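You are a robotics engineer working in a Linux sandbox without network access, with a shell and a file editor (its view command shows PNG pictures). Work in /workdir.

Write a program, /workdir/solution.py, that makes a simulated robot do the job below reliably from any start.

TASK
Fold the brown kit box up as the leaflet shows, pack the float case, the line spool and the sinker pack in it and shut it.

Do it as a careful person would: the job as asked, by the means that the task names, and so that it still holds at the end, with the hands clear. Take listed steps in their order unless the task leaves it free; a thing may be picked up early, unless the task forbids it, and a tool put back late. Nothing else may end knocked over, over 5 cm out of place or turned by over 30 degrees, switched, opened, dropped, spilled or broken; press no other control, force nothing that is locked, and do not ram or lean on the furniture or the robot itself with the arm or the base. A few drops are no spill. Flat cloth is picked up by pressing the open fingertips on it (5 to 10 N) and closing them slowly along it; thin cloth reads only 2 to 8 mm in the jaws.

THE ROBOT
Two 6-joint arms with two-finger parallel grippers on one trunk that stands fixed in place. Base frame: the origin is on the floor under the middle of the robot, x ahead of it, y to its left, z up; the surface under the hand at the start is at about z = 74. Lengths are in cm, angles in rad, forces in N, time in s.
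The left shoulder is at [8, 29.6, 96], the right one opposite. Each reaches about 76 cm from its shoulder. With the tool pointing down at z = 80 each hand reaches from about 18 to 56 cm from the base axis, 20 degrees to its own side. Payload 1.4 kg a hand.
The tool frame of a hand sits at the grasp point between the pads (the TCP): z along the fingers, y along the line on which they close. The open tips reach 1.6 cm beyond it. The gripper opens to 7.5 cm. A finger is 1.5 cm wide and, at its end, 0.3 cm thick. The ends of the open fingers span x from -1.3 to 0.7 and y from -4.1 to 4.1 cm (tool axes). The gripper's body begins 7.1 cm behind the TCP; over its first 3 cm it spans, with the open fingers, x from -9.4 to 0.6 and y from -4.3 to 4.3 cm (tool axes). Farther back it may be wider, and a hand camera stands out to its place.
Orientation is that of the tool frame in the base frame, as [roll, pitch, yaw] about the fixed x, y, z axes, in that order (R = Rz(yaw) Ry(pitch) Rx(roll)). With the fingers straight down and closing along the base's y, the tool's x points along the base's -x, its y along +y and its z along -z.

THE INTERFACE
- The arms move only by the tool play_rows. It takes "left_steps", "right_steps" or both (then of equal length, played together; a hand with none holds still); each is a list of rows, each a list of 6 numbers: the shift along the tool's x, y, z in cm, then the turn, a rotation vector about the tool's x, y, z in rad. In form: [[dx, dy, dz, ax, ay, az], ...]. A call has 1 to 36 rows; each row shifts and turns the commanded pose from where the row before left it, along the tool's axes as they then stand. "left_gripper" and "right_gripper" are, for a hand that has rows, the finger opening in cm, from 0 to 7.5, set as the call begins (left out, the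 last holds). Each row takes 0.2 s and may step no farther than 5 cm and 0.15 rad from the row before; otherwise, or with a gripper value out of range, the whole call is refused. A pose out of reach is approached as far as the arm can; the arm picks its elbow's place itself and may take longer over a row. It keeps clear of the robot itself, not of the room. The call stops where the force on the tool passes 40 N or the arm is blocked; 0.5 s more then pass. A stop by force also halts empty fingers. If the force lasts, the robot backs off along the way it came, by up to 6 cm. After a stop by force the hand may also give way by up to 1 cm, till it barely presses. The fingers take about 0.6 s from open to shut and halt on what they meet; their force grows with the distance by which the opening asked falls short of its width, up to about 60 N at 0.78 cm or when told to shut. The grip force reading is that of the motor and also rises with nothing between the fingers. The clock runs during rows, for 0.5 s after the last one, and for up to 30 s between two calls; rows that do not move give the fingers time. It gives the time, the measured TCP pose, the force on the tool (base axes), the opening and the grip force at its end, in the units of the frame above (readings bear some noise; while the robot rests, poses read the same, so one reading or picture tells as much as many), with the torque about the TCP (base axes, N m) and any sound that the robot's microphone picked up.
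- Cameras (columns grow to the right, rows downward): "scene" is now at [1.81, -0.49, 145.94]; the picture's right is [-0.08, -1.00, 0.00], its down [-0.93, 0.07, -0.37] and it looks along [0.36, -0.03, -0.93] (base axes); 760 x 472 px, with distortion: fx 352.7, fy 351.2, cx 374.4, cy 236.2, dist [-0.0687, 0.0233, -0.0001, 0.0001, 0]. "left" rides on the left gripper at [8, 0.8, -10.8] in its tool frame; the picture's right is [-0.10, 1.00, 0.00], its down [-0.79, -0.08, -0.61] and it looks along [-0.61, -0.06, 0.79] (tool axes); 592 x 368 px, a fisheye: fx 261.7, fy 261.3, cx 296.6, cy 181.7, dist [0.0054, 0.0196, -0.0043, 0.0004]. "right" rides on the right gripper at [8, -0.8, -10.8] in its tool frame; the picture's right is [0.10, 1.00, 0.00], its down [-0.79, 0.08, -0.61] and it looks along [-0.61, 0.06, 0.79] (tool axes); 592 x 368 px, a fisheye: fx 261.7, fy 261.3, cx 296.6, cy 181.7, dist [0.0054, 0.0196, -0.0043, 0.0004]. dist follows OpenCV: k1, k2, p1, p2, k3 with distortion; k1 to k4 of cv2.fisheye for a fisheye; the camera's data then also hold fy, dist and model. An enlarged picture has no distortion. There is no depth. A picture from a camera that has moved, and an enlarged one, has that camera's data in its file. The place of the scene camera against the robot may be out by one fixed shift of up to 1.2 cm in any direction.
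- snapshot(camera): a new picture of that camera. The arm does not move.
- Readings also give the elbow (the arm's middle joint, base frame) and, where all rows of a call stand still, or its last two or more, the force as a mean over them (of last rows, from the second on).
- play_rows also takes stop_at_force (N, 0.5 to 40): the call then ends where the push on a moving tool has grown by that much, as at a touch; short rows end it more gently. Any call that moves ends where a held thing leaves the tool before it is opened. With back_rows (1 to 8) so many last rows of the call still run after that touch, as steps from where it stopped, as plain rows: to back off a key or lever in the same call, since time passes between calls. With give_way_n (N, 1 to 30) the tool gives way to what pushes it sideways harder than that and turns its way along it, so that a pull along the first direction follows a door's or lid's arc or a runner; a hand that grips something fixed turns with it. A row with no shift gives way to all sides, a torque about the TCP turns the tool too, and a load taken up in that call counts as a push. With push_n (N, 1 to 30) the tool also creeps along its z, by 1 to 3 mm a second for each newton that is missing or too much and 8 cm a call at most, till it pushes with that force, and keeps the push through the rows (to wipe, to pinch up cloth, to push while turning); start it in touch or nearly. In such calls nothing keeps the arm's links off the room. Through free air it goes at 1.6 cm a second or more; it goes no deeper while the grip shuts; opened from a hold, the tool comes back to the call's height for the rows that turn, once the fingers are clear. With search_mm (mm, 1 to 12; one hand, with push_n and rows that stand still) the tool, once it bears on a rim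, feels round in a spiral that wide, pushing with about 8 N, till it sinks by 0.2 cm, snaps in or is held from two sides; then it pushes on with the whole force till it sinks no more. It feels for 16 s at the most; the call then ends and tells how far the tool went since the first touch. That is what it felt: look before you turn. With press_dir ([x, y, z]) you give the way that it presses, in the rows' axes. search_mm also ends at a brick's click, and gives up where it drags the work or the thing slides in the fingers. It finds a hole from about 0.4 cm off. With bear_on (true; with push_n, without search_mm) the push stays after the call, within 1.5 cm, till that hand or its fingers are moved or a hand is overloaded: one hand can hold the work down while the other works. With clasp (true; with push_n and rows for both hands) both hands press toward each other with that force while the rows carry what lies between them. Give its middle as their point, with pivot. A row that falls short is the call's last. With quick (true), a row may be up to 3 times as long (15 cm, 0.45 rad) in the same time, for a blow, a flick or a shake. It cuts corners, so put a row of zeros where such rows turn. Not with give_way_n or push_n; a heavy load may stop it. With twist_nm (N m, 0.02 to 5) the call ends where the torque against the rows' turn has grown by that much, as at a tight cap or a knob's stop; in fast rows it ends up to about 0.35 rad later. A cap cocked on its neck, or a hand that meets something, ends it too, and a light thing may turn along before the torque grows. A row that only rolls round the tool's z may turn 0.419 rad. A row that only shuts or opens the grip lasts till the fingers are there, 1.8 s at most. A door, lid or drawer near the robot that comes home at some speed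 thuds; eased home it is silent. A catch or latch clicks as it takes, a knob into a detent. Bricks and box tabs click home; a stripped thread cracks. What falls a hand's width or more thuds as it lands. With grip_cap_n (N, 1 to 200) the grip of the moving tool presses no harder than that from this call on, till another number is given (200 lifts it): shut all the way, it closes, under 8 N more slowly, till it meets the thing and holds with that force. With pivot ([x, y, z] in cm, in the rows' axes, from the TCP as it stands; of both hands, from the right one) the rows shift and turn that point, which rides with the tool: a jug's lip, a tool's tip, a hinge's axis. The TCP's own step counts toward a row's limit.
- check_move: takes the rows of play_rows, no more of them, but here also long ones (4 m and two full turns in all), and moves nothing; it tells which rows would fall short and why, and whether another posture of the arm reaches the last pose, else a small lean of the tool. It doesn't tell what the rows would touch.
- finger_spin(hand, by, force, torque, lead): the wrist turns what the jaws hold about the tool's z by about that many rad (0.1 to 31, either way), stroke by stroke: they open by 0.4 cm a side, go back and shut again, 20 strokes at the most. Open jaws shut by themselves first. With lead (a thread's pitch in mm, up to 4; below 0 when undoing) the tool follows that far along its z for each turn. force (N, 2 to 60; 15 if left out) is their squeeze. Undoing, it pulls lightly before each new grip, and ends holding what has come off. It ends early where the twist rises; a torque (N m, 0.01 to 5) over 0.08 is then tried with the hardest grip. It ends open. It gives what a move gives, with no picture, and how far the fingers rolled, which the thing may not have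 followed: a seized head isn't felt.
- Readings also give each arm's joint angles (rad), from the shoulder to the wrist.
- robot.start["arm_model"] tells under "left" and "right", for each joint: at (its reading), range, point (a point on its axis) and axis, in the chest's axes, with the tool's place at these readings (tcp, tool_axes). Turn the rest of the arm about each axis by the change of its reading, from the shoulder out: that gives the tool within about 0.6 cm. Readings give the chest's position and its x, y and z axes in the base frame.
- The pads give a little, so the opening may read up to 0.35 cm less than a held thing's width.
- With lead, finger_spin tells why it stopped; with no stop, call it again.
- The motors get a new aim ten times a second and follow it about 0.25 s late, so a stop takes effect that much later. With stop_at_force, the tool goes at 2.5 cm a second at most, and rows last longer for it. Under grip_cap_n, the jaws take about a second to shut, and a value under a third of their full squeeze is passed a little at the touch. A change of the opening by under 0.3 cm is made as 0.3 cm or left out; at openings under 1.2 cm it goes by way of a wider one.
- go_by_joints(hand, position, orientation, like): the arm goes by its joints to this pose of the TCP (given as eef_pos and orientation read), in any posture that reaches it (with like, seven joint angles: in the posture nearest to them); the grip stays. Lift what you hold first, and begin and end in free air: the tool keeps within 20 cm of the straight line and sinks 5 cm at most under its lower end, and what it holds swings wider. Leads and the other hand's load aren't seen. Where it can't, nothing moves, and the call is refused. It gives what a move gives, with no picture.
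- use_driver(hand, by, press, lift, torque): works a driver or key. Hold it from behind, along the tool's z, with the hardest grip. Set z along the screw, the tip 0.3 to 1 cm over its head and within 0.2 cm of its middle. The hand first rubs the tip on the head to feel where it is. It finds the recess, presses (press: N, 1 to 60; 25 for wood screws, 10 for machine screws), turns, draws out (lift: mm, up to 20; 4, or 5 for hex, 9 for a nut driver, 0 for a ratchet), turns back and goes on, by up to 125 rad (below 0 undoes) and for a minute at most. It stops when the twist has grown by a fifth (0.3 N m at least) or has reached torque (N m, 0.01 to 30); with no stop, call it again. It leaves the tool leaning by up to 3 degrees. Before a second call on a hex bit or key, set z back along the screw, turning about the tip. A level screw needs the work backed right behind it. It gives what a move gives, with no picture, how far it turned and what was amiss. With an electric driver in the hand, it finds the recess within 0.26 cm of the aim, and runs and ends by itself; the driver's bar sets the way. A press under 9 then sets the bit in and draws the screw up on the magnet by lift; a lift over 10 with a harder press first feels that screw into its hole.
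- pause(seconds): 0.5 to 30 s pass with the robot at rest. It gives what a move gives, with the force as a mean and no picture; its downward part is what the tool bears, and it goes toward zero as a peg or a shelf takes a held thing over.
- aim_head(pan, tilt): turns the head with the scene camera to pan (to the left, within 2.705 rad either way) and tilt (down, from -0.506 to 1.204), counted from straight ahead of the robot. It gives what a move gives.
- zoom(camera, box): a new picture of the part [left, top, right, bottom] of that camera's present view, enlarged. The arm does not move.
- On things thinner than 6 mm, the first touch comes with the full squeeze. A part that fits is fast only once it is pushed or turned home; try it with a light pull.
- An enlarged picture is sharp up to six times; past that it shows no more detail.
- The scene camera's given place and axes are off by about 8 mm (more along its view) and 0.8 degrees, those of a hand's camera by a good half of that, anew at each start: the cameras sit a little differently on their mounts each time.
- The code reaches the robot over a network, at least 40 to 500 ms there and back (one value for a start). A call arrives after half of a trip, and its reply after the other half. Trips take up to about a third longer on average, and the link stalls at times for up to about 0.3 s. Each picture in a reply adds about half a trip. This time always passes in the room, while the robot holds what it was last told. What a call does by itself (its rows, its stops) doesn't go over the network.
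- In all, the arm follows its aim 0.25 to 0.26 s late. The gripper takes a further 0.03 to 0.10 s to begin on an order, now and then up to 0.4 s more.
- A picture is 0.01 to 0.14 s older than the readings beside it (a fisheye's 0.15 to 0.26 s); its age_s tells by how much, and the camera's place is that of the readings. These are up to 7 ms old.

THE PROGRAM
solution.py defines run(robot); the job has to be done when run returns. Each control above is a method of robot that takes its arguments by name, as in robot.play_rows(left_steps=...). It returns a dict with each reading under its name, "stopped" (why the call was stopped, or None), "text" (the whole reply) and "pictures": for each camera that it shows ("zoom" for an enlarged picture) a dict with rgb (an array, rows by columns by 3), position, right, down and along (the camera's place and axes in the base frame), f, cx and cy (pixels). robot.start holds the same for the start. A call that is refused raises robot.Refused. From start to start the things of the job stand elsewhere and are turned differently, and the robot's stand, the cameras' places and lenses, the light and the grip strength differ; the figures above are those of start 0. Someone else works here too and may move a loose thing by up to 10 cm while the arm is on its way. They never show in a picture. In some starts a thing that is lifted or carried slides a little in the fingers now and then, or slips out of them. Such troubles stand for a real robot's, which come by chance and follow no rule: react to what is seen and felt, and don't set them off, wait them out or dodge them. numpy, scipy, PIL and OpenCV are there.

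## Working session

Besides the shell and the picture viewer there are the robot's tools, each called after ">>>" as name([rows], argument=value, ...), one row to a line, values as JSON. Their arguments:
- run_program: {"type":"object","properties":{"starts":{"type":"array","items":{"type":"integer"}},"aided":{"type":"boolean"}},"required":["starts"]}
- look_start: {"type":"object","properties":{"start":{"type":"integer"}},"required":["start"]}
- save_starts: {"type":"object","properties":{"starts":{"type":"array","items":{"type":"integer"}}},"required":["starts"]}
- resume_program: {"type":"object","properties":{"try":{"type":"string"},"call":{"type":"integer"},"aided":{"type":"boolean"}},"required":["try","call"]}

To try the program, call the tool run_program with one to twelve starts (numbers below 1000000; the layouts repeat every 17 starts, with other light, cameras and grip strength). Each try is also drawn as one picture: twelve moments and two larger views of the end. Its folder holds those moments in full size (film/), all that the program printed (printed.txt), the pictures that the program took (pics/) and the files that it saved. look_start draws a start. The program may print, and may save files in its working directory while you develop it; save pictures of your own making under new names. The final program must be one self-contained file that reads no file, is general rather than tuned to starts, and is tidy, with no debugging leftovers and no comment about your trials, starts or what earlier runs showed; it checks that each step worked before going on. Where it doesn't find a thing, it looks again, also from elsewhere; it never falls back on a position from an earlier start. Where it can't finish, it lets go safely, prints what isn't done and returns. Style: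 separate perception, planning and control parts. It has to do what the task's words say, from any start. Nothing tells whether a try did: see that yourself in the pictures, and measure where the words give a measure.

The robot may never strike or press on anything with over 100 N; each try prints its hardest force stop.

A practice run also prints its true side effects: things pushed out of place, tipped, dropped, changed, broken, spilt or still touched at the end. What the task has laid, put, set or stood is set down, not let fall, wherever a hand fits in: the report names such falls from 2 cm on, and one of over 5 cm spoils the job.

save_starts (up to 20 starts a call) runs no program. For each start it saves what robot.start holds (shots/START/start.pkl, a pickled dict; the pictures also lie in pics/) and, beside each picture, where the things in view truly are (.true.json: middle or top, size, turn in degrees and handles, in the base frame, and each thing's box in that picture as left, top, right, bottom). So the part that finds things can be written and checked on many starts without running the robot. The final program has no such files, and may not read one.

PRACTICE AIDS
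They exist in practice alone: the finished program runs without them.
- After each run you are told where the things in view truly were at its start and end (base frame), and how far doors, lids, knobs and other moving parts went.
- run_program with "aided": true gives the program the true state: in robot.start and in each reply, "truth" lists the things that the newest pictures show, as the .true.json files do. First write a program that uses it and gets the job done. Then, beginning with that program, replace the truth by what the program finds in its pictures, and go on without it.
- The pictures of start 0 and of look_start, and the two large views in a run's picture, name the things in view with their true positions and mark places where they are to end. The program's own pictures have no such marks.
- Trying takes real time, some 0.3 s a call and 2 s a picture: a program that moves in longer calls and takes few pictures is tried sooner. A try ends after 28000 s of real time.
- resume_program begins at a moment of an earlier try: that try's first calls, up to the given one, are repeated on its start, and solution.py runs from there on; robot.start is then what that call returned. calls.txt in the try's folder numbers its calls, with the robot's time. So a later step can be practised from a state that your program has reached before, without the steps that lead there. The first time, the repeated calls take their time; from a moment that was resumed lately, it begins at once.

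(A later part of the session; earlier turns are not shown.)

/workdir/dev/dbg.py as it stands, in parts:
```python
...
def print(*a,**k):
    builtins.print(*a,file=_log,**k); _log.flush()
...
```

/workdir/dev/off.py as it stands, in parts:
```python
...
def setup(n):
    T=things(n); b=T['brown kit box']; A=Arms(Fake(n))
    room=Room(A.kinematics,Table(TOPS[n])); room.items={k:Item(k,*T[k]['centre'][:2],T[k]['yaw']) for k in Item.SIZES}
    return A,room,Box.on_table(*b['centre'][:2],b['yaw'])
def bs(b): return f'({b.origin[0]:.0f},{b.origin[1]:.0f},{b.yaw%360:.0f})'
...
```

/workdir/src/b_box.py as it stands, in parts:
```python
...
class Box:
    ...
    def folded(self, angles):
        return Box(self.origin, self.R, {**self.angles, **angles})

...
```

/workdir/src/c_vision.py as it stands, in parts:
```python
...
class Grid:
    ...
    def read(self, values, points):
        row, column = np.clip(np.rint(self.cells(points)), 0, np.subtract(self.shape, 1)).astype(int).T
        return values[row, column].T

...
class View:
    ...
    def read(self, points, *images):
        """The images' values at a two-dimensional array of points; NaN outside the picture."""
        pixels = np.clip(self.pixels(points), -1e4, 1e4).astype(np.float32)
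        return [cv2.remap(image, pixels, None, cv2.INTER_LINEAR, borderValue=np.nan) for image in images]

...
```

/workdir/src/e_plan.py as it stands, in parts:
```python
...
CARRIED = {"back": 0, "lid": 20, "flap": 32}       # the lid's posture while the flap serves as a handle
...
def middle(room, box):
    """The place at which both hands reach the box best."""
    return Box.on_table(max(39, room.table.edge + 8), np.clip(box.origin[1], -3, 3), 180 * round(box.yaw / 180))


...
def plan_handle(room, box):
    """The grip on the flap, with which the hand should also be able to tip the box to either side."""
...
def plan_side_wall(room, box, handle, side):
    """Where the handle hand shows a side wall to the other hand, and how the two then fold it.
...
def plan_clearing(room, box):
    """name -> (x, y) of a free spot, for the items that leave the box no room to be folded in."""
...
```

```bash
cd /workdir; cat dev/dbg.py; echo ------; cat dev/x11.py dev/x12.py; echo -----; cat dev/off.py; cat dev/tr.sh; sed -n 1,120p src/d_kin.py | grep -n "def \|class " 
```

```text
# ---- development only
import builtins, pickle, zlib, sys, time
np.set_printoptions(precision=2, suppress=True, linewidth=200)
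_log=open('log.txt','w')
def print(*a,**k):
    builtins.print(*a,file=_log,**k); _log.flush()
def fmt(v,n=1): return '['+' '.join(f'{x:.{n}f}' for x in v)+']'
TRUE={'right side':'side+','left side':'side-','right front ear':'front ear+','left front ear':'front ear-','right back ear':'back ear+','left back ear':'back ear-',
 'front wall':'front','wall top':'top','inner wall':'inner','back wall':'back','lid':'lid','lid flap':'flap','right lid wing':'wing+','left lid wing':'wing-'}
ABBR={'side+':'s+','side-':'s-','front ear+':'fe+','front ear-':'fe-','back ear+':'be+','back ear-':'be-','front':'F','top':'T','inner':'I','back':'B','lid':'L','flap':'fl','wing+':'w+','wing-':'w-'}
class Truth:
    def __init__(s): s.box=Box.on_table(0,0,0); s.tilt=0; s.items={}; s.shown={}
    def take(s,r):
        for t in r.get('truth',[]):
            n=t['name'].replace('brown kit box ','')
            if n in TRUE: s.box.angles[TRUE[n]]=t['now']
            elif n=='brown kit box': s.box=Box.on_table(*t['centre'][:2],t['yaw'],s.box.angles); s.tilt=t['tilt']; s.z=t['centre'][2]
            else: s.items[n]=t
        P=[];Q=[]; flat=Box((0,0,0),np.eye(3),s.box.angles)
        for t in r.get('truth',[]):
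            n=t['name'].replace('brown kit box ','')
            if n in TRUE and PANELS[TRUE[n]][0] in ('base','side+','side-'):
                P.append(flat.on_panel(TRUE[n],*PANELS[TRUE[n]][1])); Q.append(t['pivot'])
            elif n=='brown kit box': P.append(vec(0,0,.15)); Q.append(t['centre'])
        if len(P)>3:
            P=np.array(P);Q=np.array(Q,float); R=Rotation.align_vectors(Q-Q.mean(0),P-P.mean(0))[0].as_matrix()
            o=Q.mean(0)-R@P.mean(0)
            s.box=Box(o,R,s.box.angles) if s.tilt>0.7 or o[2]>74.15 else Box.on_table(*o[:2],Box(o,R).yaw,s.box.angles)
        else: s.box=Box(s.box.origin,s.box.R,s.box.angles)
        seen={TRUE.get(t['name'].replace('brown kit box ','')):t for t in r.get('truth',[])}
        piv={k:seen[k]['pivot'] for k in ('lid','flap','wing+','wing-') if k in seen}
        hid=[k for k in ('back','lid') if k not in seen]
        if piv and hid:
            def f(x):
                b=s.box.folded(dict(zip(hid,x)))
                return np.r_[np.concatenate([(s.box.R.T@(b.on_panel(k,*PANELS[k][1])-p))[1:] for k,p in piv.items() if k in('lid','flap')]+[[]]),(x-x0)/300]
            x0=np.array([s.box.angles[k] for k in hid]); s.box=s.box.folded(dict(zip(hid,least_squares(f,x0).x)))
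    def text(s,full=False):
        o=' '.join(f'{ABBR[k]}={v:.0f}' for k,v in s.box.angles.items() if (full and abs(v)>0.5) or abs(v-s.shown.get(k,0))>0.9)
        s.shown.update({k:v for k,v in s.box.angles.items() if abs(v-s.shown.get(k,0))>0.9})
        b=f' B{fmt(s.box.origin[:2])}{s.box.yaw%360:.0f}'+(f'/{s.tilt:.0f}' if s.tilt else '')
        if b!=s.shown.get('b') or full: o+=b
        s.shown['b']=b; return o
truth=Truth()
class Spy:
    """wraps the robot: logs each call"""
    def __init__(s,robot):
        s.r=robot; s.start=dict(robot.start); s.Refused=robot.Refused; s.n=0; s.clock=0; truth.take(s.start); s.aided='truth' in s.start
        if STATE: s.start.update(STATE_START); s.n=STATE[0]
    def __getattr__(s,name):
        def call(**k):
            r=getattr(s.r,name)(**k); s.n+=1; truth.take(r); s.clock=r.get('clock',s.clock)
            for p in r.get('pictures',{}).values(): p['n']=s.n; p['name']='zoom' if name=='zoom' else k.get('camera')
            if name=='play_rows':
                o=f"  #{s.n} {r['clock']:.0f}s"
                for h in HANDS:
                    if h+'_steps' in k:
                        A=JOB.arms; A.reply=r; p,R=A.pose(h); b=truth.box if s.aided else JOB.box
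                        o+=f" {h[0]}{len(k[h+'_steps'])}{fmt(b.local(p+1.6*R[:,2]))} F{fmt(-b.R.T@r[h+'_ft_force'],0)} w{r[h+'_gripper_width']:.1f}/{r[h+'_finger_force']:.0f}"
                ex=[l[:90] for l in r['text'].split('\n') if 'out of reach' not in l and not l.startswith(('stopped','left_','right_','chest','head','clock','left joints','right joints','stops so','truth'))]
                print(o,truth.text() if s.aided else '',*ex)
            bad=[l for l in r['text'].split('\n') if 'out of reach' in l or l.startswith('stopped')]
            if bad: print('!!',s.n,*[l[:110] for l in bad],*[fmt(r[h+'_ft_force'],0) for h in HANDS])
            return r
        return call
def bs(b): return f'({b.origin[0]:.1f},{b.origin[1]:.1f},{b.yaw%360:.0f})'
def angles(b): return ' '.join(f'{ABBR[k]}={v:.0f}' for k,v in b.angles.items() if abs(v)>2)
def plain(o):
    if isinstance(o,Box): return ('Box',o.origin,o.R,dict(o.angles))
    if isinstance(o,(Grip,Item,Press,Pick)): return (type(o).__name__,dict(o.__dict__))
    if isinstance(o,View): return ('View',{k:v for k,v in o.lens.items() if k!='rgb'},o.eye,o.axes,o.cast)
    if isinstance(o,dict): return {k:plain(v) for k,v in o.items()}
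    if isinstance(o,(list,tuple)): return type(o)(plain(v) for v in o)
    return o
def unplain(o):
    if isinstance(o,dict): return {k:unplain(v) for k,v in o.items()}
    if isinstance(o,tuple) and o and isinstance(o[0],str):
        if o[0]=='Box': return Box(*o[1:])
        g=object.__new__(globals()[o[0]]); g.__dict__.update(o[1]); return g
    return o
SAVED={}; LOOKS=[]
def save_state(J,step):
    A=J.arms
    SAVED[A.robot.n]=zlib.compress(pickle.dumps(plain(dict(aim=A.aim,sent=A.sent,heading=A.heading,box=None if J.box is NO_BOX else J.box,grips=J.grips,angles=truth.box.angles,
        cal={h:A.calibration[h].errors for h in HANDS},items=J.room.items,top=np.packbits(J.room.table.inside>0),press=J.press,packed=J.packed,loads=J.room.loads,
        casts=J.eyes.casts,scene=J.eyes.scene_error,step=step,clicks=A.clicks,reply={k:v for k,v in A.reply.items() if k not in ('pictures','truth','arm_model')},
        start={k:v for k,v in A.robot.start.items() if k not in ('pictures','truth')}))))
    pickle.dump(SAVED,open('states.pkl','wb'))
def restore(J,S):
    A=J.arms; A.reply=S['reply']
    A.recalibrate({h:Calibration(A.models[h],S['cal'][h]) for h in HANDS})
    A.aim,A.sent,A.heading,J.box=S['aim'],S['sent'],S['heading'],S['box'] or NO_BOX; J.grips.update(S['grips'])
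    J.room.table=Table(np.unpackbits(S['top'])[:MAP.shape[0]*MAP.shape[1]].reshape(MAP.shape)>0); J.room.items=S['items']; J.room.loads=S['loads']
    J.press,J.packed,J.eyes.casts,J.eyes.scene_error=S['press'],S['packed'],S['casts'],S['scene']
    truth.box.angles.update(S['angles']); A.clicks=S.get('clicks',2*(S['step']>10)); J.packed={k:(*v,0)[:3] for k,v in J.packed.items()}
S0=unplain(pickle.loads(zlib.decompress(STATE[1]))) if STATE else None
STATE_START=S0 and S0['start']
def box_error(b,t):
    d=t.local(b.origin); w=np.degrees(rotvec(t.R.T@b.R))
    return f'{fmt(d)}{fmt(w,0)} '+' '.join(f'{ABBR[k]}{b.angles[k]-t.angles[k]:+.0f}' for k in CREASES if abs(b.angles[k]-t.angles[k])>3.5)
_follow=follow_box
def follow_box(views,top,box,doubt,holds,tolerance):
    R=JOB.arms.robot; t=Box(truth.box.origin,truth.box.R,truth.box.angles)
    LOOKS.append(plain(dict(n=R.n,views=views,box=box,doubt=doubt,holds=holds,truth=t if R.aided else None,top=np.packbits(top))))
    pickle.dump(LOOKS,open('looks.pkl','wb'))
    b=_follow(views,top,box,doubt,holds,tolerance); m=Evidence(views[0][0],top).misfit(b)
    print(f' look #{R.n} mis{m:.0f}',*(['err',box_error(b,t),'| prior',box_error(box,t)[:30]] if R.aided else [bs(b),'moved',box_error(b,box)]))
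    return b
_note=Seeing.note_item
def note_item(J,view,score,item,*a):
    ok=_note(J,view,score,item,*a); t=truth.items.get(item.name); it=J.room.items.get(item.name)
    print(f'  item #{J.arms.robot.n} {item.name[:6]} {score:.2f} {ok}',*([fmt(it.centre[:2]),f'{it.yaw:.0f}'] if ok else []),*(['true',fmt(t['centre']),t['yaw']] if t else [])); return ok
Seeing.note_item=note_item
_calibrate=calibrate
def calibrate(kin,sightings,box):
    r=_calibrate(kin,sightings,box); pickle.dump(plain((sightings,box,truth.box)),open('cal.pkl','wb'))
    print(' cal misfits',fmt(r[2]),'err',box_error(r[1],truth.box),*[fmt(np.degrees(r[0][h].zeros)) for h in HANDS]); return r
_attempt=attempt
def attempt(J,step,**k):
    i=J.todo.index(step); save_state(J,i); t0=time.process_time()
    print(f'== {i} {J.names[i]} #{J.arms.robot.n} {J.arms.robot.clock:.0f}s',bs(J.box),*([truth.text(True)] if J.arms.robot.aided else [angles(J.box)]))
    if i>=STOP_AT: raise SystemError('stop')
    return _attempt(J,step,**k)
_Job=Job; STOP_AT=99
class Job(_Job):
    def __init__(J,robot):
        global JOB
        super().__init__(robot); JOB=J
        if S0: restore(J,S0); J.eyes.view('scene')
    def steps(J):
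        s=super().steps(); J.names,J.todo=[a for a,_ in s],[b for _,b in s]
        return s[S0['step']:] if S0 else s
    def let_go(J):
        if not (sys.exc_info()[0] is SystemError): super().let_go()
_run=run
def run(robot):
    try: _run(Spy(robot))
    except Exception:
        import traceback; print(*[l.strip()[:110] for l in traceback.format_exc().split('\n')[-40:] if l.startswith('  File') or not l.startswith(' ')][-7:],sep='\n')
    print('END',JOB.arms.robot.n,f'{JOB.arms.robot.clock:.0f}s cpu {time.process_time():.0f}',truth.text(True))
------
STOP_AT=11
STOP_AT=11
_follow_=Arms.follow
def follow(A,hand,poses,*a,**k):
    if len(poses)==27:
        for i in range(0,27,4): _follow_(A,hand,poses[max(0,i-1) if i<0 else i:i+4],*a,**k) if i>=12 else (_follow_(A,hand,poses[:12]) if i==0 else None)
    else: _follow_(A,hand,poses,*a,**k)
Arms.follow=follow
attempt.__kwdefaults__=None
_attempt.__defaults__=(1,)
-----
# offline import of the library
import glob,pickle,sys,json,time
src=''.join(open(f).read() for f in sorted(glob.glob('/workdir/src/[a-z]_*.py')))
exec(compile(src,'src','exec'))
np.set_printoptions(precision=2, suppress=True, linewidth=200)
def start(n): return pickle.load(open(f'/workdir/shots/{n}/start.pkl','rb'))
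class Fake:
    def __init__(s,n): s.start=start(n)
def things(n): return {t['name']:t for f in glob.glob(f'/workdir/shots/{n}/pics/*.true.json') for t in json.load(open(f))['things']}
TOPS=pickle.load(open('/workdir/dev/tops.pkl','rb'))
for n,(m,dx,dy) in {3:(5,0,0),13:(6,-2,0),14:(2,-4,0),15:(7,0,5),16:(7,0,10)}.items(): TOPS.setdefault(n,np.roll(TOPS[m],(2*dx,2*dy),(0,1)))
def setup(n):
    T=things(n); b=T['brown kit box']; A=Arms(Fake(n))
    room=Room(A.kinematics,Table(TOPS[n])); room.items={k:Item(k,*T[k]['centre'][:2],T[k]['yaw']) for k in Item.SIZES}
    return A,room,Box.on_table(*b['centre'][:2],b['yaw'])
def bs(b): return f'({b.origin[0]:.0f},{b.origin[1]:.0f},{b.yaw%360:.0f})'
def unplain(o):
    if isinstance(o,dict): return {k:unplain(v) for k,v in o.items()}
    if isinstance(o,(tuple,list)) and o and isinstance(o[0],str) and o[0] in ('Box','Grip','Item','Press','Pick'):
        if o[0]=='Box': return Box(*o[1:])
        g=object.__new__(globals()[o[0]]); g.__dict__.update(o[1]); return g
    if isinstance(o,(tuple,list)): return type(o)(unplain(v) for v in o)
    return o
def fmt(v,n=1): return '['+' '.join(f'{x:.{n}f}' for x in v)+']'
def rundir(tag): return glob.glob('/workdir/runs/'+tag)[0]
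import zlib
def load_state(tag,n=None,step=None):
    A={k:unplain(pickle.loads(zlib.decompress(v))) for k,v in pickle.load(open(rundir(tag)+'/states.pkl','rb')).items()}
    S=A[n] if n is not None else [s for s in A.values() if s['step']==step][0]
    class R: start=S['start']
    J=Job(R); a=J.arms; a.reply=S['reply']; a.recalibrate({h:Calibration(a.models[h],S['cal'][h]) for h in HANDS})
    a.aim,a.sent,J.box=S['aim'],S['sent'],S['box']; J.grips.update(S['grips']); J.press,J.packed=S['press'],S['packed']
    J.room.table=Table(np.unpackbits(S['top'])[:MAP.shape[0]*MAP.shape[1]].reshape(MAP.shape)>0); J.room.items=S['items']; J.S=S
    return J
def why(room,box,st,beside=None):
    centres,radii=st.balls; near=centres[:-7]; r=radii[:-7]; f=box.distance(near[:18],st.touching)-r[:18]
    o={'room':st.room,'plate':st.from_plate().min(),'table':(near[18:,2]-TABLE_Z-r[18:]).min(),'boxF':f.min(),'boxH':(box.distance(near[18:])-r[18:]).min(),
       'leaf':(room.table.clearance(near)-r).min(),'items':min([(i.distance(near)-r).min() for i in room.items.values()]+[99])}
    if beside is not None:
        c,q=beside.balls; o['arm']=(np.linalg.norm(centres[:,None]-c,axis=2)-radii[:,None]-q).min()
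    return ' '.join(f'{k}={v:.2f}' for k,v in o.items() if v<(0.25 if k=='room' else 5 if k=='arm' else 2))
from PIL import Image
def picture(path):
    p=json.load(open(path[:-4]+'.json')); p=p.get('camera',p) if isinstance(p.get('camera'),dict) else p; p['rgb']=np.array(Image.open(path).convert('RGB')); return p
def calibrated(J,path):
    p=picture(path); v=View(p); h=path[:-4].split('_')[-1]
    if h in ('scene','zoom'): return v.moved(*J.S['scene'])
    p0=json.load(open(path.rsplit('/',1)[0]+f'/000_{h}.json')); s=J.S['start']; t0=vec(*s[h+'_eef_pos']); R0=Rotation.from_euler('xyz',s[h+'_orientation']).as_matrix()
    A0=np.array([p0[a] for a in ('right','down','along')]).T; R=Rotation.from_matrix(v.axes@np.linalg.inv(A0)@R0).as_matrix(); t=v.eye-R@R0.T@(vec(*p0['position'])-t0)
    return v.moved(*J.arms.calibration[h].view((t,R),J.arms.models[h].solve((t,R))[0]))
#!/bin/bash
# tr.sh RUN : troubles, with the step they happened in
for d in /workdir/runs/$1*; do echo "--- $(basename $d)"; awk '/^== /{s=$0; shown=0; next} /^(trouble|not done|END|File|[A-Za-z]*Error)/ || (/^!!/ && !/held thing/) {if(!shown && !/^END/){print substr(s,1,60); shown=1}; print "   " substr($0,1,170)}' $d/log.txt; done
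6:class Kinematics:
12:    def __init__(self, start, hand):
26:    def chain(self, q):
36:    def drift(self):
40:    def pose(self, q):
43:    def solve(self, pose):
66:    def pushing(self, pose, force, at=None):
74:class Calibration:
82:    def __init__(self, model, errors=0 * SPREAD):
88:    def true(self, read, joints):
91:    def read(self, pose, q, ahead):
95:    def view(self, read, joints):
102:def calibrate(models, sightings, box, doubt=(1, 1, 0.015)):
104:    def unpack(x):
108:    def misfit(x):
```

```bash
cd /workdir; for s in 12 1; do echo "--- $s"; awk '/^== 9 /{p=1} p' runs/058_start$s/log.txt | head -34 | cut -c1-170; done; sed -n 60,73p src/d_kin.py
```

```text
--- 12
== 9 fold the front wall #165 359s (36.2,-1.5,180) B=-1 L=13 fl=20 s+=77 w+=1 fe+=85 be+=92 s-=84 fe-=84 be-=91 B[36.0 -1.5]180
  #166 360s l3[0.4 -11.7 0.5] F[1 -1 1] w0.0/39 
  #167 362s l5[0.6 -11.8 8.0] F[-0 1 0] w0.0/40 
  #168 366s l12[0.1 -21.5 8.0] F[0 -0 -0] w7.5/0 
  #169 367s r2[-5.2 7.7 3.8] F[1 0 -0] w0.2/51  B[35.9 -1.7]180/9
  #170 368s l3[-0.1 -20.5 1.5] F[0 1 -0] w7.5/0  B[35.9 -1.7]179/9
 look #173 mis0 err [0.0 0.0 -0.0][0 0 0]  | prior [-0.3 -0.0 0.0][-0 -0 0] 
  #174 371s l5[0.2 -16.6 -0.1] F[0 1 -0] w7.5/0 
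  #175 373s l4[0.3 -16.4 1.4] F[1 1 1] w0.2/51 F=3 T=8 I=9 B=0 L=14 s-=83
  #176 374s l1[0.3 -16.4 1.3] F[0 -1 0] w0.2/51 
  #177 375s l2[0.2 -16.0 2.8] F[-1 1 -1] w0.2/51 r2[-5.2 7.6 3.7] F[-2 -2 -1] w0.2/51 F=11 T=12 I=12 B[36.0 -1.4]179
  #178 376s r1[-5.2 7.5 3.7] F[-1 -0 0] w4.0/0 
  #179 378s r4[-3.5 7.4 7.9] F[1 1 0] w4.0/0 
  #180 380s r4[-0.5 2.7 7.4] F[-0 1 -0] w0.0/39 
 look #183 mis0 err [-0.1 -0.1 0.2][-0 -0 0] fl+4 | prior [-0.2 0.0 -0.0][0 -0 1] 
  #184 383s r5[-0.5 2.5 1.1] F[-0 -0 0] w0.0/39 
  #185 384s r4[0.9 3.8 -0.3] F[1 -0 -19] w0.0/40 F=12
  #186 388s l16[0.2 -7.5 8.3] F[-3 4 0] w0.2/51 F=88 T=10 I=9 fe+=89 fe-=89
  #188 399s l8[0.0 -12.2 7.4] F[-0 -2 3] w0.2/51 F=59 T=5 I=5 fe+=85 fe-=85
  #189 400s l1[0.1 -12.3 7.5] F[0 1 0] w4.0/0 F=52 T=1 I=2
  #190 402s l3[0.1 -14.1 11.8] F[-0 0 0] w4.0/0 F=49
 look #192 mis0 err [-0.1 -0.0 0.0][0 -0 0] fl+4 | prior [-0.1 -0.1 0.0][0 0 0] fl+4
== 10 lock the inner wall #192 402s (36.1,-1.4,180) F=49 T=1 I=1 L=14 fl=20 s+=77 w+=1 fe+=85 be+=92 s-=82 fe-=85 be-=92 B[36.0 -1.4]179
  #193 405s l8[0.1 -17.2 1.9] F[-1 -0 -0] w4.3/0 
 look #195 mis0 err [-0.0 -0.0 -0.0][0 -0 0] fl+5 | prior [-0.1 -0.0 0.0][0 0 0] fl+4
  #196 412s l27[0.2 -9.0 3.9] F[-0 3 -16] w4.4/3 F=104 T=5 s+=71 fe+=149 s-=70 fe-=144
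  #198 417s l3[0.3 -8.2 4.1] F[-2 8 -6] w4.3/0 F=108 T=6 s+=65 fe+=152 s-=65 fe-=152
  #199 419s l3[0.3 -7.9 4.3] F[0 8 -13] w3.8/0 F=112 s+=61 fe+=154 s-=61 fe-=154
  #200 420s l3[0.2 -7.2 4.3] F[-3 7 -15] w3.3/0 F=118 s+=54 fe+=159 s-=54 fe-=158
  #201 422s l3[0.2 -6.8 4.4] F[-1 3 -14] w3.0/0 F=122 s+=48 fe+=160 s-=48 fe-=161
  #202 423s l3[0.0 -6.7 4.5] F[-2 0 -9] w2.2/0 T=3 s+=45 fe+=156 s-=45 fe-=156
  #203 424s l1[-0.0 -5.8 4.7] F[-2 -1 -9] w0.0/36 F=119 T=1 fe+=148 fe-=148
  #204 425s l1[-0.0 -5.8 4.7] F[-1 -1 -8] w0.0/37 
  #205 427s l3[0.1 -5.4 4.5] F[-1 -1 -11] w0.0/36 F=121 s+=46 fe+=155 s-=47 fe-=155
--- 1
== 9 fold the front wall #225 409s (39.4,0.4,180) B=-1 L=13 fl=20 s+=83 w+=1 fe+=85 be+=92 s-=84 fe-=84 be-=92 B[39.3 0.3]180
  #226 410s l2[0.8 -12.1 0.4] F[2 -0 2] w0.0/43 
  #227 412s l5[0.8 -12.2 8.0] F[-1 -0 1] w0.0/43 
  #228 414s l7[-0.0 -21.6 8.2] F[-1 -1 0] w7.5/0 
  #229 415s r2[-4.9 7.7 3.9] F[1 1 1] w0.2/56 B=1 be-=91 B[39.6 0.0]179/9
  #230 417s l3[0.4 -20.7 2.0] F[1 1 0] w7.5/0 
 look #233 mis0 err [0.2 -0.1 -0.0][0 -0 -0] T-6 I+7 | prior [0.1 -0.2 0.3][-1 -0 1] T-6 I+
  #234 419s l5[0.2 -16.8 -0.3] F[0 0 -1] w7.5/0 
  #235 421s l4[0.1 -16.6 1.5] F[1 0 0] w0.2/56 F=4 T=8 I=9 B=2 L=14 B[39.5 0.1]179/9
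  #236 421s l1[0.1 -16.6 1.5] F[0 0 -1] w0.2/56 
  #237 423s l2[0.1 -16.2 2.9] F[1 -0 1] w0.2/56 r2[-4.8 7.5 4.0] F[-3 -2 0] w0.2/56 F=11 T=12 I=12 B=-0 be-=92 B[39.5 0.3]180
  #238 424s r1[-4.9 7.4 4.0] F[-0 -0 -1] w4.0/0 
  #239 425s r3[-3.9 7.5 8.3] F[-0 -0 0] w4.0/0 
  #240 427s r6[-2.9 2.5 7.4] F[0 -1 1] w0.0/43  B[39.5 0.2]180
 look #243 mis0 err [0.2 -0.4 0.2][-1 -0 0]  | prior [0.0 -0.2 -0.0][0 -0 -0] fl-4
  #244 429s r5[-2.8 2.3 1.1] F[0 -1 -1] w0.0/43 
  #245 431s r5[-1.8 3.1 -0.1] F[0 -1 -20] w0.0/43 F=13 I=11 B[39.4 0.2]180
  #246 435s l16[0.0 -7.7 8.4] F[-4 2 2] w0.2/56 F=88 T=10 I=9 fe+=89 s-=82 fe-=89 B[39.5 0.2]180
  #248 445s l8[-0.0 -12.3 7.6] F[1 -1 1] w0.2/56 F=59 T=5 I=5 fe+=85 fe-=85
  #249 446s l1[-0.0 -12.4 7.5] F[0 0 0] w4.0/0 F=52 T=1 I=1
  #250 447s l3[0.3 -14.3 11.7] F[-0 -1 0] w4.0/0 F=50
 look #252 mis0 err [-0.0 -0.3 -0.0][0 -0 0]  | prior [0.1 -0.4 0.0][0 0 0] 
== 10 lock the inner wall #252 447s (39.5,0.5,180) F=50 T=1 I=1 L=14 fl=20 s+=82 w+=1 fe+=85 be+=92 s-=82 fe-=85 be-=92 B[39.5 0.2]180
  #253 450s l8[-0.1 -17.3 2.1] F[-1 -0 -1] w4.3/0 
 look #255 mis0 err [-0.0 -0.2 -0.0][0 -0 0]  | prior [-0.0 -0.3 0.0][0 0 0] 
  #256 456s l27[0.2 -9.1 3.8] F[0 3 -15] w4.4/3 F=104 T=5 s+=70 fe+=149 s-=69 fe-=146 B[39.4 0.2]180
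  #258 461s l3[1.3 -10.3 0.9] F[-0 5 4] w4.2/0 F=92 T=1 s+=68 fe+=95 s-=67 fe-=95 B[39.5 0.2]180
  #259 462s l3[1.2 -10.2 1.2] F[-1 6 -2] w3.7/0 F=94 fe+=101 fe-=101
  #260 464s l3[1.2 -9.9 1.4] F[-2 7 -4] w3.4/0 F=100 T=6 I=4 s+=66 fe+=121 s-=66 fe-=120
  #261 465s l3[1.3 -9.4 1.6] F[-3 6 -4] w2.9/0 F=108 s+=64 fe+=150 s-=64 fe-=150
  #262 466s l3[0.6 -9.5 2.2] F[2 1 2] w2.2/0 F=103 fe+=129 fe-=129
  #263 467s l1[0.5 -9.3 2.1] F[1 0 1] w0.0/42 F=100 T=8 I=7 fe+=116 fe-=116
  #264 468s l1[0.5 -9.3 2.1] F[-0 0 1] w0.0/43 
  #265 469s l3[0.0 -9.2 1.0] F[-2 -2 -7] w0.0/42 T=12 I=11 fe+=115 fe-=115
        q1 = np.angle(span / (upper + fore * np.exp(1j * q2)))
        q = vec(heading * np.sign(self.axes[0] @ UP), q1, q2, pitch - q1 - q2, yaw, roll)
        q = (q + np.pi) % (2 * np.pi) - np.pi
        room = min((q - self.limits[:, 0]).min(), (self.limits[:, 1] - q).min())
        return q, min(room, (abs(upper) + abs(fore) - 0.3 - abs(span)) / 12)

    def pushing(self, pose, force, at=None):
        """The aim under which the soft arm stands at `pose` and exerts `force` at `at`."""
        q, _ = self.solve(pose)
        before, points, axes = self.chain(q)
        at = pose[0] + 1.6 * pose[1][:, 2] if at is None else at
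        return carried(pose, before, self.pose(q + np.cross(axes, at - points) @ force / self.STIFFNESS))
```

```bash
cd /workdir; for s in 12 1 2; do echo "--- $s"; awk '/^== 9 /{exit} /^== /{print substr($0,1,30)} /s[+-]=/ && !/^==/{print}' runs/058_start$s/log.txt | grep -o '^== .*\|#[0-9]* \|s[+-]=[0-9-]*\|/[0-9]* *$' | tr '\n' ' ' | sed 's/== /\n/g' ; echo; done
```

```text
--- 12

0 find the things #0 0s (0. 
1 make room for folding #42 
2 fold side wall +1 #42 94s #77  s+=45 /14 #79  s+=139 s-=1 /37 #81  s+=84 /11 #82  s+=82 
3 fold side wall -1 #87 170 #96  s-=46 /44 #98  s-=141 /2 #100  s-=85 /22 #101  s-=84 /22 
4 fold front ear+ #106 205s #113  s+=79 
5 fold front ear- #119 240s 
6 set the box down #132 273 
7 fold back ear+ #139 287s  #150  s+=77 
8 fold back ear- #154 327s  
--- 1

0 find the things #0 0s (0. 
1 make room for folding #42 
2 fold side wall +1 #42 75s #129  s-=2 /13 #135  s+=33 /13 #137  s+=139 /37 #139  s+=85 /12 #140  s+=82 
3 fold side wall -1 #145 22 #155  s-=44 /44 #157  s-=140 /1 #159  s-=86 /22 #160  s-=84 /21 
4 fold front ear+ #165 264s 
5 fold front ear- #179 302s 
6 set the box down #192 333 
7 fold back ear+ #199 345s  #210  s+=86 
8 fold back ear- #214 380s  #215  s+=83 
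--- 2

0 find the things #0 0s (0. 
1 make room for folding #42 
2 fold side wall +1 #55 110 #94  s-=2 /29 #100  s+=44 /29 #102  s+=139 s-=1 /17 #104  s+=85 /5 #105  s+=82 
3 fold side wall -1 #110 19 #118  s-=46 /29 #120  s-=141 #122  s-=86 /14 #123  s-=84 
4 fold front ear+ #128 227s 
5 fold front ear- #141 262s 
6 set the box down #154 293 
7 fold back ear+ #161 306s  #172  s+=81 
8 fold back ear- #176 343s  #183  s-=86 
```

```bash
cd /workdir; cat dev/t22.py; cat dev/ed.py
```

```text
src_=open('/workdir/dev/fake.py').read().split("if __name__")[0]; exec(src_)
def why(room,box,st,beside):
    centres,radii=st.balls; near=centres[:-7]; r=radii[:-7]
    o={'room':st.room,'plate':st.from_plate().min(),'table':(near[:,2]-TABLE_Z-r).min(),'boxF':(box.distance(near[:18])-r[:18]).min(),'boxH':(box.distance(near[18:])-r[18:]).min(),
       'leaf':(room.table.clearance(near)-r).min(),'items':min([(i.distance(near)-r).min() for i in room.items.values()]+[99])}
    if beside is not None:
        c,q=beside.balls; o['arm']=(np.linalg.norm(centres[:,None]-c,axis=2)-radii[:,None]-q).min()
    return ' '.join(f'{k}={v:.2f}' for k,v in o.items())
_route=route
def route(room,box,hand,a,b,opening,beside):
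    try: return _route(room,box,hand,a,b,opening,beside)
    except Trouble:
        print('  opening',opening,bs(box))
        for n,p in (('a',a),('b',b)):
            st=room.stance(hand,p,opening); print('  ',n,p[0],p[1][:,2],st.joints,why(room,box,st,beside))
        print('   other',beside.pose[0])
        raise
if __name__=='__main__':
  for n in map(int,sys.argv[1:]): trial(n)
def edit(p,*pairs):
    s=open(p).read()
    for a,b in zip(pairs[::2],pairs[1::2]):
        if isinstance(a,tuple): a=s[s.index(a[0]):s.index(a[1],s.index(a[0])) if a[1] else None]
        assert a in s,a
        s=s.replace(a,b)
    open(p,'w').write(s)
```

```bash
cd /workdir; cat > dev/t41.py <<'E'
exec(open('/workdir/dev/off.py').read())
_ch=cheapest
def cheapest(o,r,what=None):
    global COST
    b=_ch(o,r,what); COST=b[0]; return b
for n in map(int,sys.argv[1:]):
    A,room,box=setup(n)
    for k in plan_clearing(room,box): room.items.pop(k)
    box=middle(room,box); handle=plan_handle(room,box.folded({'lid':17}))[0]; o=f'{n} '
    for side in (1,-1):
        for OVERFOLD in (144,158):
            t=time.time()
            try:
                place,grip,steep,up,down=plan_side_wall(room,box.folded(CARRIED),handle,side); o+=f'| {side:+} {OVERFOLD}: {COST:.2f} {bs(place)} l{grip.lean} u{up} d{down} '
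            except Trouble: o+=f'| {side:+} {OVERFOLD}: NO '
    print(o,flush=True)
E
export OMP_NUM_THREADS=1; (timeout 500 python3 dev/t41.py 0 1 3 4 5 15 > tmp/o1 2>&1 & timeout 500 python3 dev/t41.py 6 8 9 12 14 16 > tmp/o2 2>&1; wait); cat tmp/o1 tmp/o2
```

```text
0 | +1 144: 1.30 (42,9,180) l15 u15 d-20 | +1 158: 2.68 (42,6,180) l0 u15 d-40 | -1 144: 1.45 (33,12,195) l0 u45 d0 | -1 158: 2.59 (36,9,195) l0 u45 d0 
1 | +1 144: 0.66 (45,1,180) l0 u15 d-40 | +1 158: 2.44 (42,4,180) l0 u15 d-40 | -1 144: 0.98 (39,4,195) l-15 u45 d0 | -1 158: 2.71 (39,1,195) l-15 u45 d0 
3 | +1 144: 0.76 (42,-0,180) l0 u15 d-40 | +1 158: 2.74 (42,-0,180) l15 u15 d-40 | -1 144: 0.98 (36,-0,195) l-15 u45 d0 | -1 158: 2.71 (39,-0,195) l-15 u45 d0 
4 | +1 144: 0.56 (46,3,180) l0 u15 d-40 | +1 158: 2.20 (44,6,180) l0 u15 d-40 | -1 144: 1.08 (44,3,195) l-30 u45 d0 | -1 158: 3.06 (44,6,195) l-15 u45 d0 
5 | +1 144: 0.69 (45,0,180) l0 u15 d-40 | +1 158: 2.67 (45,0,180) l15 u15 d-40 | -1 144: 1.02 (36,0,195) l-15 u45 d0 | -1 158: 2.81 (39,0,195) l-15 u45 d0 
15 | +1 144: 0.98 (36,-3,345) l15 u45 d0 | +1 158: 2.59 (36,-9,345) l0 u45 d0 | -1 144: 1.35 (42,-6,0) l-15 u15 d-20 | -1 158: 2.44 (42,-6,0) l0 u15 d-40 
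6 | +1 144: 0.95 (42,9,180) l15 u15 d-20 | +1 158: 2.44 (42,6,180) l0 u15 d-40 | -1 144: 0.98 (39,6,195) l-15 u45 d0 | -1 158: 2.71 (39,3,195) l-15 u45 d0 
8 | +1 144: 0.96 (42,9,180) l15 u15 d-20 | +1 158: 2.44 (42,6,180) l0 u15 d-40 | -1 144: 0.98 (39,6,195) l-15 u45 d0 | -1 158: 2.71 (39,3,195) l-15 u45 d0 
9 | +1 144: 1.15 (42,12,180) l15 u15 d-20 | +1 158: 2.61 (42,12,180) l0 u15 d-40 | -1 144: 1.53 (27,12,195) l-15 u15 d-20 | -1 158: 2.53 (42,12,180) l0 u45 d0 
12 | +1 144: 0.77 (42,-3,180) l0 u15 d-40 | +1 158: 2.74 (42,-3,180) l15 u15 d-40 | -1 144: 1.20 (36,-3,195) l-30 u30 d0 | -1 158: 3.05 (30,-3,195) l-15 u30 d-20 
14 | +1 144: 1.41 (42,15,180) l15 u15 d-20 | +1 158: 2.87 (42,15,180) l0 u15 d-40 | -1 144: 1.52 (27,12,195) l-15 u15 d-20 | -1 158: 2.97 (36,12,195) l0 u45 d0 
16 | +1 144: 0.96 (42,12,180) l15 u15 d-20 | +1 158: 2.44 (42,6,180) l0 u15 d-40 | -1 144: 0.98 (36,3,195) l-15 u45 d0 | -1 158: 2.53 (42,12,180) l0 u45 d0 
```

```bash
cd /workdir; echo "--- 1"; awk '/^== 2 /{p=1} p' runs/058_start1/log.txt | grep -v "item\|look" | head -28 | cut -c1-130; echo "--- 14"; awk '/^== 2 /{p=1} p' runs/058_start14/log.txt | grep -v "item" | head -12 | cut -c1-150;  echo "--- 12"; awk '/^== 2 /{p=1} p' runs/058_start12/log.txt | grep -v "item\|look" | head -11 | cut -c1-130
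```

```text
--- 1
== 2 fold side wall +1 #42 75s (51.3,1.6,150)  B[51.3 1.3]150
  #43 81s l18[-0.3 -0.6 3.2] F[-1 -1 -0] w0.0/43 
  #47 84s l5[-0.4 -0.5 0.8] F[0 -0 0] w0.0/43 
  #48 85s l5[0.9 -0.5 -0.6] F[-1 -1 -22] w0.0/43 
  #49 89s r13[-0.3 32.3 4.4] F[-1 -0 0] w3.0/0 
  #52 91s r6[-0.0 32.6 0.3] F[-0 -1 -9] w3.0/0 
  #53 93s r6[-1.8 25.9 2.2] F[1 1 0] w3.0/0 
  #54 94s r2[-2.3 26.0 2.6] F[-0 -0 1] w3.0/0 
  #55 99s r24[-0.8 20.3 13.0] F[-2 -3 1] w3.0/0 
  #56 102s r10[-0.4 31.3 12.5] F[1 1 0] w3.0/0 
  #57 104s l3[0.3 -0.5 0.3] F[-3 0 0] w0.0/43 
  #58 105s l3[1.0 -0.5 4.3] F[-2 0 0] w0.0/43 
trouble: the lid has not come up
  #62 106s l1[1.0 -0.5 4.4] F[0 -0 0] w0.0/43 
  #63 108s l3[2.3 0.4 8.5] F[-1 -0 -0] w0.0/43 
  #64 109s r1[-0.5 31.2 12.6] F[-1 -0 -0] w4.5/0 
  #65 110s r4[1.1 30.6 16.7] F[2 0 -1] w4.5/0 
  #66 114s l18[43.9 -21.7 24.4] F[0 0 0] w0.0/43 
  #67 118s r13[1.8 51.1 24.4] F[-0 -0 -0] w4.5/0 
  #72 123s l18[-0.4 -0.4 3.4] F[-1 -0 0] w0.0/43 
  #76 125s l5[-0.2 -0.5 0.7] F[-1 0 -1] w0.0/43 
  #77 127s l5[0.8 -0.3 -0.4] F[-1 -1 -22] w0.0/42 
  #78 130s r13[-0.5 32.4 4.3] F[1 -1 -0] w3.0/0 
  #81 133s r6[-0.1 32.6 0.3] F[-1 -1 -9] w3.0/0 
  #82 135s r6[-1.7 25.9 2.3] F[2 2 0] w3.0/0 
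  #83 136s r2[-2.1 26.0 2.5] F[-0 -0 0] w3.0/0 
  #84 141s r24[-0.8 20.3 13.0] F[-1 -1 0] w3.0/0 
  #85 144s r10[-0.6 31.3 12.7] F[1 -1 1] w3.0/0 
--- 14
== 2 fold side wall +1 #55 110s (37.1,13.1,149)  B[37.2 13.1]149
  #56 114s l13[0.1 3.3 4.1] F[-0 -0 1] w7.5/0 
 look #59 mis0 err [0.0 0.1 0.0][0 0 0] w++4 | prior [0.1 0.1 0.0][0 0 0] 
  #60 118s l7[0.0 3.2 0.1] F[-0 -1 -8] w7.5/0 
  #61 123s l22[-0.7 5.8 0.1] F[-0 -0 -8] w7.5/0  B[37.9 8.8]151
  #62 124s l3[-0.9 5.9 5.0] F[-0 -0 -0] w7.5/0 
 look #65 mis0 err [-0.1 0.1 0.0][0 0 0]  | prior [0.3 3.4 0.0][0 0 29] 
trouble: no way to lift the lid
  #66 126s l1[-0.9 5.9 5.0] F[0 -1 0] w7.5/0 
  #67 128s l3[-0.7 5.9 9.4] F[0 1 0] w7.5/0 
  #68 129s r1[-19.0 39.3 8.3] F[1 0 0] w5.2/0 
  #69 130s r3[-19.0 39.3 12.8] F[1 -1 1] w5.2/0 
--- 12
== 2 fold side wall +1 #42 94s (34.9,-3.5,180)  B[34.9 -3.6]180
  #43 103s l31[0.1 0.1 3.0] F[-1 0 0] w0.0/33 
  #47 106s l5[0.1 0.1 0.4] F[0 1 0] w0.0/32 
  #48 108s l4[0.6 -0.1 -0.4] F[0 -0 -22] w0.0/32 
  #49 111s r8[-0.2 32.6 4.0] F[1 -0 0] w3.1/0 
  #52 114s r6[-0.3 32.5 -0.1] F[-1 -1 -7] w3.1/0 
  #53 116s r6[-0.2 30.9 0.0] F[1 -8 -3] w3.1/4 
  #54 117s r2[-0.3 31.0 0.2] F[1 -7 1] w3.1/3 
  #55 122s r24[-0.4 24.2 14.0] F[1 -4 -4] w3.1/3 L=49 fl=4
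  #56 125s r10[-0.3 31.5 12.3] F[0 1 1] w3.1/0 L=13 fl=1
  #57 126s l2[0.6 -0.4 0.0] F[0 1 0] w0.0/33 
```

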